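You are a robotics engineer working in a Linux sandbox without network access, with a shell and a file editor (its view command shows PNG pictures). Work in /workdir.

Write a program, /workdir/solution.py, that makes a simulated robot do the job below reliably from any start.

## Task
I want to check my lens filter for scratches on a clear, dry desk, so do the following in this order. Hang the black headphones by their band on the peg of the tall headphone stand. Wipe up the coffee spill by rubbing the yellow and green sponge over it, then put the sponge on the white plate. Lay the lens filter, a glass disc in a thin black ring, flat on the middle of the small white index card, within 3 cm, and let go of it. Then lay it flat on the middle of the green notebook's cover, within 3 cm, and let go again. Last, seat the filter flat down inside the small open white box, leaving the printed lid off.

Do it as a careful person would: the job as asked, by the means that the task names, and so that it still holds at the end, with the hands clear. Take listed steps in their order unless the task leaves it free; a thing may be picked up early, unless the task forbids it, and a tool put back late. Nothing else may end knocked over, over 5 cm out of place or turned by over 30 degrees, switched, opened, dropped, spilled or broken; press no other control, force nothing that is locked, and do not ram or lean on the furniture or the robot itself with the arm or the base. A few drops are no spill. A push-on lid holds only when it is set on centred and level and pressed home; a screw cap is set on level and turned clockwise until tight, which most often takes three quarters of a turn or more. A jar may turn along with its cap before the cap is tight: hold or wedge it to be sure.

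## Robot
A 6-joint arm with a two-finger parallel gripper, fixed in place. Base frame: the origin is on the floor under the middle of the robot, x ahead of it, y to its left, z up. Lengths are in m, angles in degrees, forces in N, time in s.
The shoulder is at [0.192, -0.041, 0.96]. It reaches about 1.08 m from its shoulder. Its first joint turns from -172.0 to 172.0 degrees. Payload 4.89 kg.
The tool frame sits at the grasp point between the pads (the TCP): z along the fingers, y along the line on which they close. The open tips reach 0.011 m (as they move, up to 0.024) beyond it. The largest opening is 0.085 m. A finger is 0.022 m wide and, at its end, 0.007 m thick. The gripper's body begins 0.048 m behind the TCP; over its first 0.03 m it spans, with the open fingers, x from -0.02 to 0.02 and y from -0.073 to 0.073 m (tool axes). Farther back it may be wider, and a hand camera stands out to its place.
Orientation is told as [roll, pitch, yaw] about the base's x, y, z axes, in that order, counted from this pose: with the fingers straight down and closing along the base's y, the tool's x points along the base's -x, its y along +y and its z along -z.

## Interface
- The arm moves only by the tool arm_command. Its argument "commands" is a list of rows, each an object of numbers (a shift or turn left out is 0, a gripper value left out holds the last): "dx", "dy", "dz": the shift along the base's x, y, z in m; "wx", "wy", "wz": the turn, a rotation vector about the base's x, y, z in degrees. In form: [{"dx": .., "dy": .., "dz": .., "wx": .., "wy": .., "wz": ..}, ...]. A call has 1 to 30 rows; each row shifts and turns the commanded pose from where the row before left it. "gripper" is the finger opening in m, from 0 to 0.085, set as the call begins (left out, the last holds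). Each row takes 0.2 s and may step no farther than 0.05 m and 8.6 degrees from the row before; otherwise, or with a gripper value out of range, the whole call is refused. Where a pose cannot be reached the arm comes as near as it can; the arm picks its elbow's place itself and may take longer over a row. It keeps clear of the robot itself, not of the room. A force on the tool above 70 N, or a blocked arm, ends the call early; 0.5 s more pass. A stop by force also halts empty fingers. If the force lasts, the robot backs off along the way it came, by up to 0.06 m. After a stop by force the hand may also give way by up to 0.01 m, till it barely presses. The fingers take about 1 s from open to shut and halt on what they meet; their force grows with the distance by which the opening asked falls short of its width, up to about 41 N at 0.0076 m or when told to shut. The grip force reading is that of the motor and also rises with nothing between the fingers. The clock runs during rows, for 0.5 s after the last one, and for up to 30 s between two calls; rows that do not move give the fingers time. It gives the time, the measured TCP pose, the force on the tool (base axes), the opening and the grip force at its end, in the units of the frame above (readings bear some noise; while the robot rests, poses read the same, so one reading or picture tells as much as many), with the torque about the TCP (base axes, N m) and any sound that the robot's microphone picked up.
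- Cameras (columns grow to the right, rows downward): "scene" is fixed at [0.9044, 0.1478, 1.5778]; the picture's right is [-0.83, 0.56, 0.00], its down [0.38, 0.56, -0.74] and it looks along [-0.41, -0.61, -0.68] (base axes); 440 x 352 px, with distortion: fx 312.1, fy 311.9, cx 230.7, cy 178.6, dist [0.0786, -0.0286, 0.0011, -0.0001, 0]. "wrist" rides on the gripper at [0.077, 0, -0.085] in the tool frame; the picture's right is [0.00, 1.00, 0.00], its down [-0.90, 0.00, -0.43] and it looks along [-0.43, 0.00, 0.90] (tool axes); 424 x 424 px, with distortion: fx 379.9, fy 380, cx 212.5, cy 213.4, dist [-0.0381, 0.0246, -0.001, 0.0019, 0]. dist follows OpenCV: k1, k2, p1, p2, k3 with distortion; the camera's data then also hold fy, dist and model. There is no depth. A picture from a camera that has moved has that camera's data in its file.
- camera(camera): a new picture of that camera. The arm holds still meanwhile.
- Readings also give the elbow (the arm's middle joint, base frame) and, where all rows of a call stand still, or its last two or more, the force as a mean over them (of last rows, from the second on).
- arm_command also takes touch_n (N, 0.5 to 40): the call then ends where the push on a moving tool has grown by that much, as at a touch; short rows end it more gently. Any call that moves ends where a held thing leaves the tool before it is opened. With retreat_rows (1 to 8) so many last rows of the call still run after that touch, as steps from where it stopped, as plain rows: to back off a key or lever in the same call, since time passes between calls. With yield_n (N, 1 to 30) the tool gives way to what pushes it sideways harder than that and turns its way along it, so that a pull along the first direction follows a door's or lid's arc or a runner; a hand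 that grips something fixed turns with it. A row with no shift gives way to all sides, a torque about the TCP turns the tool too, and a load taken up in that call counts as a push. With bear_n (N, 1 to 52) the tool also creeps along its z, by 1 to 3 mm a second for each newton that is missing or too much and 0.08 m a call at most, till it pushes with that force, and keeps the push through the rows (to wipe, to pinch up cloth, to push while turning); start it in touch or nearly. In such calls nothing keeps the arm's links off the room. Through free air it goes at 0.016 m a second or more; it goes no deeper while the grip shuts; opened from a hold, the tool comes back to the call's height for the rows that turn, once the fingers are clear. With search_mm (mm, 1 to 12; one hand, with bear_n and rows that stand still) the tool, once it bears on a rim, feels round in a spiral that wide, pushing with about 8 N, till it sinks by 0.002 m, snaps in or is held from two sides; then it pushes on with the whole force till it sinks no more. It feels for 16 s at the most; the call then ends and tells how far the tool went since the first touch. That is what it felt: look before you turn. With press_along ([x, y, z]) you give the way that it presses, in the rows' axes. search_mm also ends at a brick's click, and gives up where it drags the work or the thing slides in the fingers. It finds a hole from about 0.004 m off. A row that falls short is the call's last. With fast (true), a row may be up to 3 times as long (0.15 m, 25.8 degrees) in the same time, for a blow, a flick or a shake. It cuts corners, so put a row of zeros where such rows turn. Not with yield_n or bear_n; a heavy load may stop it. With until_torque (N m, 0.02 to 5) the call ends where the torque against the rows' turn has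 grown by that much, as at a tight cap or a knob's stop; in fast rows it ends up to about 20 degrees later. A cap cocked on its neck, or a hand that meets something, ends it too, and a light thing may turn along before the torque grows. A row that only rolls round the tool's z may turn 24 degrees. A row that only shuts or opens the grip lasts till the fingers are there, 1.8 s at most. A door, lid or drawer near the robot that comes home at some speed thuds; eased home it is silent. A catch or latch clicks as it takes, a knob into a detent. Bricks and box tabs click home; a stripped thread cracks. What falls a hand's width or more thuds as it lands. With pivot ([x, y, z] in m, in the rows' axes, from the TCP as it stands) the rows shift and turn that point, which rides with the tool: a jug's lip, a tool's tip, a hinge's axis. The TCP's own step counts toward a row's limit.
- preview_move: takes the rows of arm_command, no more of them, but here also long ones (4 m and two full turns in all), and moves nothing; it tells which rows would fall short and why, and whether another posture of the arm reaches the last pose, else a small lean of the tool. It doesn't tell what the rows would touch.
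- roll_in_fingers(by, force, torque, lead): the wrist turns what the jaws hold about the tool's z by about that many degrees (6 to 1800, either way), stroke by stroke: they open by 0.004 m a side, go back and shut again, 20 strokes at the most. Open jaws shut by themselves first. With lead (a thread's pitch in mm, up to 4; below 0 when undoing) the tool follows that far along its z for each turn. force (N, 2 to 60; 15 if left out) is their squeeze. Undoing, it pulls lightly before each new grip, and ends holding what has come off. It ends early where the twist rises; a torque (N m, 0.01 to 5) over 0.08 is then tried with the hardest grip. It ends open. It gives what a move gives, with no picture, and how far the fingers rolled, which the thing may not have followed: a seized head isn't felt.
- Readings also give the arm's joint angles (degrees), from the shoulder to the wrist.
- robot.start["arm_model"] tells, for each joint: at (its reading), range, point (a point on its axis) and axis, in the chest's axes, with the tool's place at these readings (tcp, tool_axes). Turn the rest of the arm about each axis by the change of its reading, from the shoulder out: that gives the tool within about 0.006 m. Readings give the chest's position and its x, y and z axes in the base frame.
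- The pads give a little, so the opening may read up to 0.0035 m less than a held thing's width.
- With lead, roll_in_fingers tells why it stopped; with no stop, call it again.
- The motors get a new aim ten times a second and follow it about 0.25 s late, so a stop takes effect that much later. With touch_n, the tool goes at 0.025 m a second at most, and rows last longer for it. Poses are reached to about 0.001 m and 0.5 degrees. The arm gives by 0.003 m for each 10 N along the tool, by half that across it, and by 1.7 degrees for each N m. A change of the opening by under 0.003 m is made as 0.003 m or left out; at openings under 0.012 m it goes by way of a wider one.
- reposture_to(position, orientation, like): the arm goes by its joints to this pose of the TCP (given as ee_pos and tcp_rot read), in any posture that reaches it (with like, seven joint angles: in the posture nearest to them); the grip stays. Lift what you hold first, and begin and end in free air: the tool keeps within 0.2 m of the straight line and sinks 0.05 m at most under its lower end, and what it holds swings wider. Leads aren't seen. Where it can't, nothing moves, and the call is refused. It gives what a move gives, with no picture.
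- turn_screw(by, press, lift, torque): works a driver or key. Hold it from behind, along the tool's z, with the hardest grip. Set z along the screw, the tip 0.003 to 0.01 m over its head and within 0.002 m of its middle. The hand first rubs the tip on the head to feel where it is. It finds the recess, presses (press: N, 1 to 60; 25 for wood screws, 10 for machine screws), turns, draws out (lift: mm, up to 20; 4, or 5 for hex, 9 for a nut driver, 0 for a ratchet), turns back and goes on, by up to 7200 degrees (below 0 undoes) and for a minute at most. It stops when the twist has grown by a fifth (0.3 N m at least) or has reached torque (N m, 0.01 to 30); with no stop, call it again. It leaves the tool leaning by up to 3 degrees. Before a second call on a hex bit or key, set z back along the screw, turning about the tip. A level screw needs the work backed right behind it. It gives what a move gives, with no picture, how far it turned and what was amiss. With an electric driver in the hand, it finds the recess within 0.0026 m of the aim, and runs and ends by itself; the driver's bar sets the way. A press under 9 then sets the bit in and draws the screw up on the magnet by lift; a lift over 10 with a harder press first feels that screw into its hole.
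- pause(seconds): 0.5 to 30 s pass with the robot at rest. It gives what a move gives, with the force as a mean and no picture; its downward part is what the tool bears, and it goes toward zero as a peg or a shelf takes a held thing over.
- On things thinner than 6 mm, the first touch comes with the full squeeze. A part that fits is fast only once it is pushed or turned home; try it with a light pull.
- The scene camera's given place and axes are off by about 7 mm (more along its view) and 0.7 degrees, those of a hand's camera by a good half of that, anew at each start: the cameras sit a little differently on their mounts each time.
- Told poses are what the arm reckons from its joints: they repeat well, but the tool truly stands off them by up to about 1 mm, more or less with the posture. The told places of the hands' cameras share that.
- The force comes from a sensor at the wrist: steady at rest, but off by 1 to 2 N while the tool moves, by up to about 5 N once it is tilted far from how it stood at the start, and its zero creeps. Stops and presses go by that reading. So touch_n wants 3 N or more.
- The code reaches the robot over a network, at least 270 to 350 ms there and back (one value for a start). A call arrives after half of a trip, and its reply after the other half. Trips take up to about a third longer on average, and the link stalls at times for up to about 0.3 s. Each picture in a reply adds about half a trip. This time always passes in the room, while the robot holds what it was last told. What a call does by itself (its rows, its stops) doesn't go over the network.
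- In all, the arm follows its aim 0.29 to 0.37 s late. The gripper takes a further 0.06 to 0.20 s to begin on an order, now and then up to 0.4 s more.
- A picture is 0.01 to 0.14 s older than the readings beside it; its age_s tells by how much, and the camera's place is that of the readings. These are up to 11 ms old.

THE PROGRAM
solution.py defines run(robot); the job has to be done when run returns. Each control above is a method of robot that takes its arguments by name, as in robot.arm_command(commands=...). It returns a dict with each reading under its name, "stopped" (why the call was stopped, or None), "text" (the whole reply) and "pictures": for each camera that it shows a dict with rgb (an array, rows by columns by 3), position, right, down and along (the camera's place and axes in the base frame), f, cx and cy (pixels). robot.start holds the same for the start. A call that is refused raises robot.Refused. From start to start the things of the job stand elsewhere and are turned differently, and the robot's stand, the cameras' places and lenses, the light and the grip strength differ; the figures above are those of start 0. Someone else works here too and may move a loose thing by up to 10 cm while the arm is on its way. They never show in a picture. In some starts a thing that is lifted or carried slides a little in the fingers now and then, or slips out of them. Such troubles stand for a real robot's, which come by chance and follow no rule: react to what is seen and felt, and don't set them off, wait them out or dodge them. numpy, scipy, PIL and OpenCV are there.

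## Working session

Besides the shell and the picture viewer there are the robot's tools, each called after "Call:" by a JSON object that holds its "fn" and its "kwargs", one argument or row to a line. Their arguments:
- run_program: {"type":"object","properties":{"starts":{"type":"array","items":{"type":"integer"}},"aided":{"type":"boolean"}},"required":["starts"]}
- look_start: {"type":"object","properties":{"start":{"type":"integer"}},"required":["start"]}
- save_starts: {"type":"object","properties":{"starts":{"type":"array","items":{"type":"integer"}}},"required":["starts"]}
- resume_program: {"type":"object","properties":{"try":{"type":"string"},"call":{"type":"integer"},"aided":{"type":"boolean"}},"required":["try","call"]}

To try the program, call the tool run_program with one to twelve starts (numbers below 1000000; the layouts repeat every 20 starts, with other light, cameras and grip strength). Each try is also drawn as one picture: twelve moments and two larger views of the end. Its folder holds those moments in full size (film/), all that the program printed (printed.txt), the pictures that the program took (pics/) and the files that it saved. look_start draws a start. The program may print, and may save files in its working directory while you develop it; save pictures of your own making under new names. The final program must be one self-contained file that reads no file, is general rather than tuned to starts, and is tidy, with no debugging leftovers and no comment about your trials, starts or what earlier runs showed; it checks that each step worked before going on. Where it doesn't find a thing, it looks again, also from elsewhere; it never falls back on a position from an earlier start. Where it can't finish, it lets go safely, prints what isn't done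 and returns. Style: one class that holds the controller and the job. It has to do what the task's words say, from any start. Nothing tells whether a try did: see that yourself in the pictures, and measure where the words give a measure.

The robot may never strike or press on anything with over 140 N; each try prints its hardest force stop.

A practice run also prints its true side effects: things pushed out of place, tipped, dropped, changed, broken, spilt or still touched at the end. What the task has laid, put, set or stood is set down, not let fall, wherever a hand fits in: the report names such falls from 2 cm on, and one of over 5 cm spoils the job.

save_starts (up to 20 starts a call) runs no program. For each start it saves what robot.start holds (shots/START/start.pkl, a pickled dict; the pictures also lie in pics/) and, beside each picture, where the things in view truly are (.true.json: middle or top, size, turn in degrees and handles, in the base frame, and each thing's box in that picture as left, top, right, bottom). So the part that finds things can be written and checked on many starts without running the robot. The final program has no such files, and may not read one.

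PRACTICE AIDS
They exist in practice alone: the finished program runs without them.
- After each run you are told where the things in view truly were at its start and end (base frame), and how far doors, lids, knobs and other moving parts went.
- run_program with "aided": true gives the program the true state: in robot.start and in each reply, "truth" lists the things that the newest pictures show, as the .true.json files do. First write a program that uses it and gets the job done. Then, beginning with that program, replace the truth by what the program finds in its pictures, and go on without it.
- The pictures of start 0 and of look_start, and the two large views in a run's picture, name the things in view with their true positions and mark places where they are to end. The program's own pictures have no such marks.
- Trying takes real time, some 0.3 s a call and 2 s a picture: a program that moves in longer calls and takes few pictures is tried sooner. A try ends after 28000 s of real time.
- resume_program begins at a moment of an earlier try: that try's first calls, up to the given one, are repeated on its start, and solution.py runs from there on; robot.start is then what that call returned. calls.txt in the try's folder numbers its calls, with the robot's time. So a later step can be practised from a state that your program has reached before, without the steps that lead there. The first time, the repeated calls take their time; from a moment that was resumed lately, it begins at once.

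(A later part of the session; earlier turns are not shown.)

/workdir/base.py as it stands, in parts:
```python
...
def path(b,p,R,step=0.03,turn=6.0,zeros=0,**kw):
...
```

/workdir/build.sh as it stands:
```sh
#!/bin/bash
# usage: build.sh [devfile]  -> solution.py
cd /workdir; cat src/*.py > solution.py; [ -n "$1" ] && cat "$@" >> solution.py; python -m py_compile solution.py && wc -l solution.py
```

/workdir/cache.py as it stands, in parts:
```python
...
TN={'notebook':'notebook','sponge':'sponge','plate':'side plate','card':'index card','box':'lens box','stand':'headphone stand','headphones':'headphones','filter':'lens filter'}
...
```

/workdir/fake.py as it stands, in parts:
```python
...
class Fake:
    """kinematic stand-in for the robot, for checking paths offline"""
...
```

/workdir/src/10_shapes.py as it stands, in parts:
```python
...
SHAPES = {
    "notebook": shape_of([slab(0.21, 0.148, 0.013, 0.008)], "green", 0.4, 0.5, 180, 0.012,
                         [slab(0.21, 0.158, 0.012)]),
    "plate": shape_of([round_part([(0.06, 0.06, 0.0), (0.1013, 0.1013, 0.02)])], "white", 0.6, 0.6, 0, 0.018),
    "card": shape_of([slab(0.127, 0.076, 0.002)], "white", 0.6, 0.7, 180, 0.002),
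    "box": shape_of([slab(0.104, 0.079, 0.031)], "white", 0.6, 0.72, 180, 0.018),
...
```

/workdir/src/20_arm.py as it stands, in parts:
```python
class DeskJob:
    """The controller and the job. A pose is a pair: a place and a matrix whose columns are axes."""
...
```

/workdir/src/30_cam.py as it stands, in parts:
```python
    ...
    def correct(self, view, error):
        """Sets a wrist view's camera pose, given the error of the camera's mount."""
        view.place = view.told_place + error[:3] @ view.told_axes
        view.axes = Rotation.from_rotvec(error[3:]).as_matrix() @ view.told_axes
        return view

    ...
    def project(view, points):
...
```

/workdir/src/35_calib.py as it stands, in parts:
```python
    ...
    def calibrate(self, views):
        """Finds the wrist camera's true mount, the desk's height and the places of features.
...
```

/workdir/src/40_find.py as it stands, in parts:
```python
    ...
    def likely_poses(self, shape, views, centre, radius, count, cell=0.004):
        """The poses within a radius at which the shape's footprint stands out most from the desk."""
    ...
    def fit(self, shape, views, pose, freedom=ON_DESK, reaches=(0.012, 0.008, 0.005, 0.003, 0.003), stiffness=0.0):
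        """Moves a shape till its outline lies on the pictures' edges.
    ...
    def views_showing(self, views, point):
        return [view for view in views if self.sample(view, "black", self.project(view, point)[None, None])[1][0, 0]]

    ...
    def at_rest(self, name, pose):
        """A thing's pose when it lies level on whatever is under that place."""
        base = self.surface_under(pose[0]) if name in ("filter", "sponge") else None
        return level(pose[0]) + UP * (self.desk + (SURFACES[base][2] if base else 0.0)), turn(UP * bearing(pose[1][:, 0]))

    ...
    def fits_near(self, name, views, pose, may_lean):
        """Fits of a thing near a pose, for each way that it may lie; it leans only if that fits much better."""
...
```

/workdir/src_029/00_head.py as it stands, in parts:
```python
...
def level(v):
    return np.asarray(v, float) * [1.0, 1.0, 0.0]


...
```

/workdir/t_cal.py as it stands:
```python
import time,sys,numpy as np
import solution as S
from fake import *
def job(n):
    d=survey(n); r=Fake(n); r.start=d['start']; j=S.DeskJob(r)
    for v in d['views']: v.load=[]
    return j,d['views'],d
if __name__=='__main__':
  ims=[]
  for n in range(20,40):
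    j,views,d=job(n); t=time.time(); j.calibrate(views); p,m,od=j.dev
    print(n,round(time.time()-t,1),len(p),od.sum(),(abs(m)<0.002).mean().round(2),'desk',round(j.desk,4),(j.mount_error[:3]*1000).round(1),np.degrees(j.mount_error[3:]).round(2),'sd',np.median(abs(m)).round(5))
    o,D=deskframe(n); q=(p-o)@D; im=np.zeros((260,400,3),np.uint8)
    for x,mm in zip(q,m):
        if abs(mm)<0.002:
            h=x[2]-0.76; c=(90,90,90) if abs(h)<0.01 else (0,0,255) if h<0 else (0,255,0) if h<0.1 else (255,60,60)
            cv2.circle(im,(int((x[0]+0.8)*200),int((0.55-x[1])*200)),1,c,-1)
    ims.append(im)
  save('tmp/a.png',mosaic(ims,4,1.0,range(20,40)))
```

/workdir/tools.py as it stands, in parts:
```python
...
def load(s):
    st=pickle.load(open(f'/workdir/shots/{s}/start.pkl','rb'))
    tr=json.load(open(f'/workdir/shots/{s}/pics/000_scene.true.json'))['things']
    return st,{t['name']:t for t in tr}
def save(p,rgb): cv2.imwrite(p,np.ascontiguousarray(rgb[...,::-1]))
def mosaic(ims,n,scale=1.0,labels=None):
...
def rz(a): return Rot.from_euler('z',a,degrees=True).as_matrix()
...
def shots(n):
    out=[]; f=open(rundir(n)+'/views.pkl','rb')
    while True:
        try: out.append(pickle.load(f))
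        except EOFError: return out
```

```bash
cd /workdir && cat cache.py fake.py t_show.py audit.py; ls runs; ls runs/031_start320
```

```text
import pickle,sys
from t_cal import *
def cached(n):
    import os
    f=f'/workdir/tmp/cal{n}.pkl'
    j,views,d=job(n)
    if not os.path.exists(f):
        j.calibrate(views); pickle.dump((j.mount_error,j.desk,j.clutter),open(f,'wb'))
    j.mount_error,j.desk,j.clutter=pickle.load(open(f,'rb'))
    for v in views: j.correct(v,j.mount_error); v.maps.clear()
    return j,views,d
TN={'notebook':'notebook','sponge':'sponge','plate':'side plate','card':'index card','box':'lens box','stand':'headphone stand','headphones':'headphones','filter':'lens filter'}
def true_xy(n,name):
    t=load(n%20)[1][TN[name]]; p=np.array(t.get('centre',t.get('top')))[:2]
    if name=='headphones':
        a=t['yaw']; R=rz(a)[:2,:2]; return p+R@[0.017,0.013],a+38
    if name=='sponge':
        c=np.array(t['corners']); e=max([c[1]-c[0],c[2]-c[1]],key=np.linalg.norm); return p,np.degrees(np.arctan2(e[1],e[0]))
    return p,t['yaw']+(90 if name in('notebook','stand') else 0)
import numpy as np
from tools import *
R0=np.diag([-1.,1,-1])
class Fake:
    """kinematic stand-in for the robot, for checking paths offline"""
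    class Refused(Exception): pass
    def __init__(s,n):
        s.start=load(n%20)[0]; s.p=np.array(s.start['ee_pos']); s.R=Rot.from_euler('xyz',s.start['tcp_rot'],degrees=True).as_matrix()@R0; s.gap=0.085; s.t=0; s.trace=[]
    def reply(s): return dict(stopped=None,time=s.t,ee_pos=list(s.p),tcp_rot=list(Rot.from_matrix(s.R@R0.T).as_euler('xyz',degrees=True)),finger_gap=s.gap,contact_force=[0,0,0],gripper_force=0,pictures=s.start['pictures'],text='')
    def arm_command(s,commands,gripper=None,**k):
        assert len(commands)<=30
        if gripper is not None: s.gap=gripper
        for c in commands:
            d=np.array([c.get(k,0) for k in('dx','dy','dz')]);w=np.array([c.get(k,0) for k in('wx','wy','wz')])
            assert np.linalg.norm(d)<=0.05 and np.linalg.norm(w)<=8.6,(d,w)
            s.p=s.p+d; s.R=Rot.from_rotvec(w,degrees=True).as_matrix()@s.R; s.t+=0.2; s.trace.append((s.p,s.R))
        s.t+=1; return s.reply()
    def camera(s,camera): return s.reply()
def room():
    x=np.linspace(0.217,1.03,60); y=np.polyval(np.polyfit([0.217,0.606,1.03],[-0.044,0.068,0.06],2),x)
    mon=np.array([[a,b,z] for a,b in zip(x,y) for z in np.linspace(0.9,1.265,25)])
    mic=np.array([0.717,-0.54,1.157])+np.linspace(0,1,10)[:,None]*[0.15,0.1,0.03]
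    stand=np.vstack([np.c_[np.zeros(20),np.full(20,0.044),np.linspace(0.76,1.03,20)],np.c_[np.zeros(10),np.linspace(-0.04,0.05,10),np.full(10,1.025)]])
    return dict(mon=(mon,0.0),mic=(mic,0.035),stand=(stand,0.015))
def margins(j,trace,n):
    o,D=deskframe(n); P=np.array([t[0] for t in trace]);R=np.array([t[1] for t in trace]); out={}; keep=j.clutter
    for k,(pts,r) in room().items():
        j.obstacle_points=lambda skip=(),pts=pts:pts@D.T+o; d=j.desk; j.desk=0; out[k]=round(float(j.clearance(P,R).min()-r),3); j.desk=d
    del j.obstacle_points
    return out
import sys; from tools import *; import solution as S
from fake import Fake
def job_at(n,d):
    j=S.DeskJob(Fake(n if isinstance(n,int) else int(n.split('start')[-1]))); j.things=dict(d['things']); j.held,j.hold,j.desk,j.mount_error,j.clutter=d['held'],d['hold'],d['desk'],d['err'],d['clutter']
    j.desk_outline=d.get('desk_outline'); j.place,j.axes=d['view'].tool; j.gap=d['view'].gap; return j
def overlay(j,v,names=None):
    im=v.rgb.copy()
    for name,pose in j.things.items():
        if name==j.held: pose=S.compose(v.tool,j.hold)
        if names and name not in names: continue
        P,_=j.outline(v,[S.placed(pose,p) for p in S.SHAPES[name].parts])
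        for x in j.project(v,P)[::2]: cv2.circle(im,(int(round(x[0])),int(round(x[1]))),1,(255,0,255),-1)
    return im
if __name__=='__main__':
    ims=[];L=[]; plain='-p' in sys.argv; A=[a for a in sys.argv[1:] if a[0]!='-']
    for a in A:
        n,idx=a.split(':'); n=int(n) if n.isdigit() else '/workdir/runs/'+n; D=shots(n)
        for i in idx.split(','):
            for k in (range(int(i.split('..')[0]),int(i.split('..')[1])+1) if '..' in i else [int(i)]):
                d=D[k]; j=job_at(n,d); ims.append(d['view'].rgb if plain else overlay(j,d['view'])); L.append(f'{str(n)[-4:]}:{k%len(D)}')
    cols=4 if len(ims)<=12 else 5
    save('tmp/a.png',mosaic(ims,cols,0.8 if cols==4 else 0.64,L))
import sys,re,glob,collections; from tools import *
def audit(dr):
    n=int(dr.split('start')[-1]); L=open(dr+'/log.txt').read().split('\n'); out=[]
    cnt=collections.Counter(); 
    for l in L:
        t=l.split(' ')[0]
        if l.startswith('DROP'): out.append(l)
        if l.startswith('TRACE') or 'Error' in l: out.append(l[:150])
        if 'STOP' in l and not re.match(r'\S+ lower<',l): out.append(f"{t} {l.split(' ')[1][:40]} STOP"+l.split('STOP')[1][:70])
        if re.match(r'\S+ lower<',l) and 'force on the tool' not in l: out.append(f"{t} {l.split(' ')[1][:40]} no touch"+l.split('STOP')[-1][-70:])
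        if re.search("sound|heard",l): out.append(t+' '+l[l.rindex('['):][:90])
        m=re.match(r'  notice (\w+) (\S+)',l)
        if m and (m[2]=='None' or float(m[2])>0.008 or 'PROPPED' in l or 'OVER' in l): out.append(f'notice {m[1]} {m[2]} '+l.split(']')[-1])
        if 'coffee_left' in l and ' of ' in l: cnt['left '+l.split()[1]]+=1
        if '  plan_wiping' in l: cnt['wipe']+=1
        if 'grip<close_on' in l: cnt['grip '+('filter' if 'take_filter' in l else 'sponge' if 'sponge' in l else 'cup' if 'move_head' in l else 'band')]+=1
        if re.search('grip<move_lead.*0.0}',l): cnt['lead']+=1
        m=re.match(r'  fit (\w+) (\S+) (\S+)',l)
        if m and float(m[2])<dict(check_hold=.8,face_peg=.7,hang_on_peg=.45,still_there=.75,centre_hold=.8).get(m[1],0): out.append('weak'+l[5:])
    tr=[]; seen=set()
    for d in shots(dr):
        if not d['truth'] or d['held'] or 'find<move_filter' not in d['who']: continue
        T={t['name']:t for t in d['truth']}; f=T.get('lens filter')
        if not f: continue
        for nm,z in(('index card',.765),('notebook',.776),('lens box',.767)):
            if nm in T and nm not in seen:
                c=T[nm].get('centre',T[nm].get('top')); e=np.hypot(f['centre'][0]-c[0],f['centre'][1]-c[1])
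                if e<.05: seen.add(nm); tr.append(f"{nm.split()[-1][:4]} {e*1000:.0f}mm dz{(f['centre'][2]-z)*1000:.0f}"+(f" tilt{f['tilt']}" if f.get('tilt') else ''))
    print(n,dict(cnt),tr); 
    for o in out: print('     ',o)
for dr in sorted(glob.glob(f'/workdir/runs/{sys.argv[1]}_start*')): audit(dr)
002_start0
003_start10
004_start10
005_start10
006_start20
006_start21
006_start22
006_start23
006_start24
006_start25
006_start26
006_start27
006_start28
006_start29
007_start30
007_start31
007_start32
007_start33
007_start34
007_start35
007_start36
007_start37
007_start38
007_start39
008_start23
009_start23
010_start35
010_start37
010_start38
010_start43
010_start49
010_start50
011_start50
012_start0
012_start10
012_start18
012_start9
013_start0
013_start1
013_start10
013_start14
013_start15
013_start16
013_start18
013_start2
013_start3
013_start7
013_start8
013_start9
014_start1
014_start10
014_start2
014_start7
015_start100
015_start103
015_start104
015_start105
015_start106
015_start107
015_start108
015_start109
015_start111
015_start112
017_start101
017_start102
017_start110
017_start113
017_start114
017_start115
017_start116
017_start117
017_start118
017_start119
017_start123
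017_start124
029_start101
029_start119
029_start124
029_start202
029_start211
029_start220
029_start238
029_start244
029_start249
029_start250
029_start279
029_start307
030_start300
030_start301
030_start302
030_start303
030_start304
030_start305
030_start306
030_start308
030_start309
030_start310
030_start311
030_start312
031_start313
031_start314
031_start315
031_start316
031_start317
031_start318
031_start319
031_start320
031_start321
031_start329
031_start331
031_start332
calls.txt
film
film.png
log.txt
pics
printed.txt
solution.py
views.pkl
```

View /workdir/tmp/a.png

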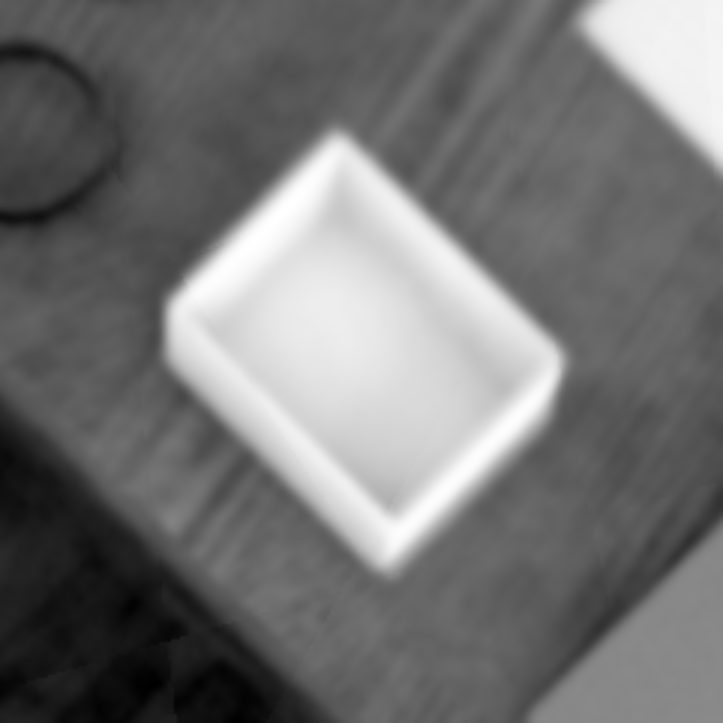

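```bash
cd /workdir && cat tools.py | head -60; cat t_cal.py | head -30; python - <<'E'
from tools import *
D=shots('/workdir/runs/031_start320')
for t in D[3]['truth']: print({k:v for k,v in t.items() if k not in('box','corners')})
E
```

```text
import pickle, json, numpy as np, cv2
def load(s):
    st=pickle.load(open(f'/workdir/shots/{s}/start.pkl','rb'))
    tr=json.load(open(f'/workdir/shots/{s}/pics/000_scene.true.json'))['things']
    return st,{t['name']:t for t in tr}
def save(p,rgb): cv2.imwrite(p,np.ascontiguousarray(rgb[...,::-1]))
def mosaic(ims,n,scale=1.0,labels=None):
    out=[]
    for i,im in enumerate(ims):
        im=cv2.resize(im,None,fx=scale,fy=scale,interpolation=cv2.INTER_CUBIC if scale>1 else cv2.INTER_AREA)
        im=np.ascontiguousarray(im)
        if labels is not None: cv2.putText(im,str(labels[i]),(4,18),0,0.6,(255,255,0),2)
        out.append(im)
    H=max(i.shape[0] for i in out);W=max(i.shape[1] for i in out)
    m=np.zeros((H*((len(out)+n-1)//n),W*n,3),np.uint8)
    for i,im in enumerate(out):
        m[H*(i//n):H*(i//n)+im.shape[0],W*(i%n):W*(i%n)+im.shape[1]]=im
    return m
from scipy.spatial.transform import Rotation as Rot
def rz(a): return Rot.from_euler('z',a,degrees=True).as_matrix()
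def Kd(p): return np.array([[p['f'],0,p['cx']],[0,p.get('fy',p['f']),p['cy']],[0,0,1.]]),np.array(p['dist'],float)
def camR(p): return np.array([p['right'],p['down'],p['along']],float)
def rays(p,uv):
    K,d=Kd(p); n=cv2.undistortPoints(np.array(uv,float).reshape(-1,1,2),K,d).reshape(-1,2)
    r=np.c_[n,np.ones(len(n))]@camR(p); return r/np.linalg.norm(r,axis=1)[:,None]
def proj(p,X):
    X=np.asarray(X,float); c=(X-np.array(p['position']))@camR(p).T; K,d=Kd(p)
    z=np.maximum(c[...,2],1e-3); x=np.clip(c[...,0]/z,-1.3,1.3); y=np.clip(c[...,1]/z,-1.3,1.3); r2=x*x+y*y
    k=1+d[0]*r2+d[1]*r2*r2+d[4]*r2**3
    return np.stack([K[0,0]*(x*k+2*d[2]*x*y+d[3]*(r2+2*x*x))+K[0,2],K[1,1]*(y*k+d[2]*(r2+2*y*y)+2*d[3]*x*y)+K[1,2]],-1)
def tri(obs):
    A=np.zeros((3,3));b=np.zeros(3)
    for o,r in obs:
        M=np.eye(3)-np.outer(r,r);A+=M;b+=M@o
    X=np.linalg.solve(A,b); return X,[float(np.round(np.linalg.norm(np.cross(X-o,r)),4)) for o,r in obs]
def deskframe(s):
    S=load(s%20)[1]['headphone stand']; return np.r_[S.get('top',S.get('centre'))[:2],0],rz(S['yaw'])
def todesk(p,s):
    o,D=deskframe(s); q=dict(p); q['position']=D.T@(np.array(p['position'])-o)
    for k in('right','down','along'): q[k]=D.T@np.array(p[k])
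    return q
def ortho(p,x0,x1,y0,y1,z,res):
    xs=np.arange(x0,x1,res);ys=np.arange(y1,y0,-res);X,Y=np.meshgrid(xs,ys)
    uv=proj(p,np.stack([X,Y,np.full_like(X,z)],-1)).astype(np.float32)
    return cv2.remap(p['rgb'],uv[...,0],uv[...,1],cv2.INTER_CUBIC)
import glob
def survey(n):
    f=sorted(glob.glob(f'/workdir/runs/*_start{n}/survey.pkl'))[-1]
    return pickle.load(open(f,'rb'))
def rundir(n): return sorted(glob.glob(f'/workdir/runs/*_start{n}'),key=lambda d:int(d.split('/')[-1].split('_')[0]))[-1] if isinstance(n,int) else n
def shots(n):
    out=[]; f=open(rundir(n)+'/views.pkl','rb')
    while True:
        try: out.append(pickle.load(f))
        except EOFError: return out
import time,sys,numpy as np
import solution as S
from fake import *
def job(n):
    d=survey(n); r=Fake(n); r.start=d['start']; j=S.DeskJob(r)
    for v in d['views']: v.load=[]
    return j,d['views'],d
if __name__=='__main__':
  ims=[]
  for n in range(20,40):
    j,views,d=job(n); t=time.time(); j.calibrate(views); p,m,od=j.dev
    print(n,round(time.time()-t,1),len(p),od.sum(),(abs(m)<0.002).mean().round(2),'desk',round(j.desk,4),(j.mount_error[:3]*1000).round(1),np.degrees(j.mount_error[3:]).round(2),'sd',np.median(abs(m)).round(5))
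    o,D=deskframe(n); q=(p-o)@D; im=np.zeros((260,400,3),np.uint8)
    for x,mm in zip(q,m):
        if abs(mm)<0.002:
            h=x[2]-0.76; c=(90,90,90) if abs(h)<0.01 else (0,0,255) if h<0 else (0,255,0) if h<0.1 else (255,60,60)
            cv2.circle(im,(int((x[0]+0.8)*200),int((0.55-x[1])*200)),1,c,-1)
    ims.append(im)
  save('tmp/a.png',mosaic(ims,4,1.0,range(20,40)))
{'name': 'headphones', 'centre': [0.219, -0.965, 0.802], 'size': [0.218, 0.187, 0.085], 'yaw': -135.0, 'tilt': 0, 'foot_top_z': [0.759, 0.846]}
{'name': 'headphone stand', 'top': [0.704, -0.648, 1.036], 'size': [0.022, 0.072], 'yaw': -135.0}
{'name': 'sponge', 'centre': [0.743, -0.219, 0.776], 'top_z': 0.792}
{'name': 'side plate', 'centre': [0.842, -0.459, 0.77], 'size': [0.2, 0.197, 0.02], 'yaw': -135.0, 'tilt': 0, 'foot_top_z': [0.76, 0.78]}
{'name': 'lens filter', 'centre': [0.163, -0.714, 0.763], 'size': [0.06, 0.058, 0.007], 'yaw': -135.0, 'tilt': 0, 'foot_top_z': [0.76, 0.767]}
{'name': 'index card', 'centre': [0.424, -0.735, 0.761], 'size': [0.127, 0.076, 0.002], 'yaw': -135.0, 'tilt': 0, 'foot_top_z': [0.759, 0.763]}
{'name': 'notebook', 'centre': [0.46, -0.53, 0.766], 'size': [0.155, 0.21, 0.013], 'yaw': -135.0, 'tilt': 0, 'foot_top_z': [0.76, 0.773]}
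{'name': 'lens box', 'top': [0.276, -0.629, 0.764], 'size': [0.098, 0.073], 'yaw': -135.0}
```

```bash
cd /workdir && cat > surveys.py <<'E'
"""all recorded first surveys, calibrated once, with the truth of their pictures"""
import sys,glob,os,pickle
from tools import *; from fake import Fake; import solution as S
from cache import TN
def alldirs():
    out={}
    for dr in sorted(glob.glob('/workdir/runs/*_start*')):
        if int(dr.split('/')[-1][:3])>=15 and os.path.exists(dr+'/views.pkl'): out[int(dr.split('start')[-1])]=dr
    return out
def get(n,dr):
    f=f'/workdir/tmp/sv{n}.pkl'; j=S.DeskJob(Fake(n))
    if not os.path.exists(f):
        K=[d for d in shots(dr) if 'survey' in d['who']][:9]
        V=[j.correct(d['view'],np.zeros(6)) for d in K]
        for v in V: v.maps={}
        j.calibrate(V); T={}
        for d in K:
            for t in d['truth'] or []: T.setdefault(t['name'],t)
        pickle.dump((V,j.mount_error,j.desk,T),open(f,'wb'))
    V,j.mount_error,j.desk,T=pickle.load(open(f,'rb'))
    T0=load(n%20)[1]; xy={}
    for k,nm in TN.items():
        t=T.get(nm,T0[nm]); p=np.array(t.get('centre',t.get('top')))[:2]
        xy[k]=p+rz(t['yaw'])[:2,:2]@[0.017,0.013] if k=='headphones' else p
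    return j,V,xy
E
cat > t_tf5.py <<'E'
import sys,time
from surveys import *
part=int(sys.argv[1]); names=sys.argv[2:] or [k for k in S.SHAPES if k!='stand']
for n,dr in list(sorted(alldirs().items()))[part::2]:
    j,V,xy=get(n,dr); out=[]
    for k in names:
        T=[];F=[]; t0=time.time()
        for i,pose in enumerate(j.likely_poses(S.SHAPES[k],V,S.level(j.shoulder)+S.UP*j.desk,1.1,50 if k!='stand' else 5)):
            pose=j.at_rest(k,pose); off=np.linalg.norm(pose[0][:2]-xy[k])
            for f in j.fits_near(k,j.views_showing(V,pose[0]),pose,False):
                e=np.linalg.norm(f.pose[0][:2]-xy[k]); (T if e<.012 else F).append((f.rank,f.merit,i,off,f.pose[0][:2]))
        t=max(T,key=lambda a:a[0],default=(0,0,-1,0)); f=max(F,key=lambda a:a[0],default=(0,0,-1,0,np.zeros(2)))
        near=min(xy,key=lambda q:np.linalg.norm(xy[q]-f[4]))
        out.append((k,t[0],t[1],min([a[2] for a in T if a[1]>1],default=-1),min([a[3] for a in T if a[1]>1],default=-1),sum(a[1]>1 for a in T),f[0],f[1],near,np.linalg.norm(xy[near]-f[4])))
    print(repr((n,[tuple(x if isinstance(x,(str,int)) else round(float(x),3) for x in o) for o in out])),flush=True)
E
cat > t_tf5s.py <<'E'
import sys,numpy as np
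R=[eval(l) for f in sys.argv[1:] for l in open(f) if l.startswith('(')]
print(len(R),'surveys')
for i,k in enumerate([o[0] for o in R[0][1]]):
    A=[(n,o[i]) for n,o in R]
    print(k,'rank min',np.sort([a[1] for n,a in A])[:4],'merit min',np.sort([a[2] for n,a in A])[:4],'worst idx',np.sort([a[3] for n,a in A])[-3:],'cand off',np.sort([a[4] for n,a in A])[-4:],'false merit',np.sort([a[7] for n,a in A])[-3:])
    for n,a in A:
        if a[2]<1.1 or (a[1]-a[6]<.12 and a[7]>.95): print('    ',n,a[1:])
E
./build.sh; export OMP_NUM_THREADS=1; (time timeout 570 python t_tf5.py 0 box card > tmp/tf0.txt 2>&1) 2>&1 | grep real & timeout 570 python t_tf5.py 1 box card > tmp/tf1.txt 2>&1; wait; tail -2 tmp/tf0.txt; python t_tf5s.py tmp/tf0.txt tmp/tf1.txt
```

```text
1629 solution.py
real	3m57.018s
(329, [('box', 0.942, 1.389, 0, 0.001, 1.0, 0.509, 0.744, 'filter', 0.239), ('card', 0.955, 1.428, 0, 0.002, 1.0, 0.549, 0.85, 'headphones', 0.485)])
(332, [('box', 0.965, 1.389, 0, 0.001, 1.0, 0.566, 0.824, 'filter', 0.16), ('card', 0.953, 1.428, 0, 0.001, 1.0, 0.579, 0.871, 'filter', 0.197)])
55 surveys
box rank min [0.    0.777 0.78  0.806] merit min [0.    1.125 1.136 1.16 ] worst idx [4 5 7] cand off [0.006 0.007 0.007 0.009] false merit [0.987 1.035 1.099]
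     320 (0, 0, -1, -1, 0, 0.466, 0.699, 'filter', 0.209)
card rank min [0.613 0.686 0.732 0.854] merit min [0.944 1.03  1.091 1.308] worst idx [1 1 1] cand off [0.004 0.004 0.004 0.004] false merit [0.948 1.021 1.168]
     101 (0.732, 1.091, 0, 0.004, 1.0, 0.565, 0.85, 'headphones', 0.275)
     301 (0.613, 0.944, -1, -1, 0.0, 0.538, 0.948, 'headphones', 0.275)
     321 (0.686, 1.03, 0, 0.002, 1.0, 0.606, 0.911, 'headphones', 0.274)
```

```bash
cd /workdir && python - <<'E'
R=[eval(l) for f in ('tmp/tf0.txt','tmp/tf1.txt') for l in open(f) if l.startswith('(')]
for n,o in sorted(R):
    for a in o:
        if a[7]>.92 or a[2]<1.25: print(n,a)
E
cat > t_v.py <<'E'
import sys
from surveys import *
from t_show import overlay
k=sys.argv[1]; ims=[];L=[]
for n in map(int,sys.argv[2:]):
    j,V,xy=get(n,alldirs()[n]); yaw=load(n%20)[1][TN[k]].get('yaw',0)+(90 if k=='notebook' else 0)
    p=np.r_[xy[k],j.desk]; W=j.views_showing(V,p); f=j.fit(S.SHAPES[k],W,(p,rz(yaw))); j.things={k:f.pose}
    for v in W[:4]:
        c=np.int32(j.project(v,p)); im=cv2.copyMakeBorder(v.rgb,90,90,90,90,0)[c[1]:c[1]+180,c[0]:c[0]+180]
        ims.append(im); L.append(f'{n} {j.fit(S.SHAPES[k],[v],f.pose,reaches=(.003,)).support:.2f}')
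save('tmp/a.png',mosaic(ims,4,1.6,L))
E
python t_v.py card 301 321 101
```

```text
101 ('box', 0.777, 1.136, 0, 0.007, 1.0, 0.576, 0.842, 'headphones', 0.221)
101 ('card', 0.732, 1.091, 0, 0.004, 1.0, 0.565, 0.85, 'headphones', 0.275)
103 ('card', 0.925, 1.429, 0, 0.002, 1.0, 0.611, 1.168, 'sponge', 0.405)
105 ('box', 0.963, 1.387, 0, 0.004, 1.0, 0.638, 0.935, 'card', 0.013)
106 ('box', 0.957, 1.387, 1, 0.003, 1.0, 0.754, 1.099, 'card', 0.011)
107 ('box', 0.959, 1.388, 1, 0.001, 1.0, 0.639, 0.927, 'card', 0.014)
107 ('card', 0.958, 1.428, 0, 0.002, 1.0, 0.559, 0.939, 'headphones', 0.202)
108 ('box', 0.944, 1.389, 0, 0.002, 1.0, 0.629, 0.942, 'filter', 0.192)
110 ('card', 0.958, 1.428, 1, 0.002, 1.0, 0.552, 0.927, 'headphones', 0.205)
118 ('card', 0.854, 1.324, 0, 0.004, 1.0, 0.621, 0.938, 'box', 0.011)
249 ('box', 0.941, 1.389, 1, 0.004, 1.0, 0.627, 0.986, 'filter', 0.247)
249 ('card', 0.941, 1.427, 0, 0.003, 1.0, 0.636, 1.021, 'filter', 0.259)
301 ('box', 0.78, 1.125, 2, 0.007, 1.0, 0.468, 0.767, 'headphones', 0.22)
301 ('card', 0.613, 0.944, -1, -1, 0.0, 0.538, 0.948, 'headphones', 0.275)
306 ('box', 0.939, 1.387, 1, 0.003, 1.0, 0.718, 1.035, 'card', 0.013)
307 ('box', 0.923, 1.385, 0, 0.001, 1.0, 0.677, 0.987, 'card', 0.01)
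315 ('card', 0.954, 1.428, 0, 0.001, 1.0, 0.545, 0.929, 'sponge', 0.449)
320 ('box', 0, 0, -1, -1, 0, 0.466, 0.699, 'filter', 0.209)
321 ('box', 0.806, 1.16, 1, 0.009, 1.0, 0.54, 0.811, 'headphones', 0.359)
321 ('card', 0.686, 1.03, 0, 0.002, 1.0, 0.606, 0.911, 'headphones', 0.274)
```

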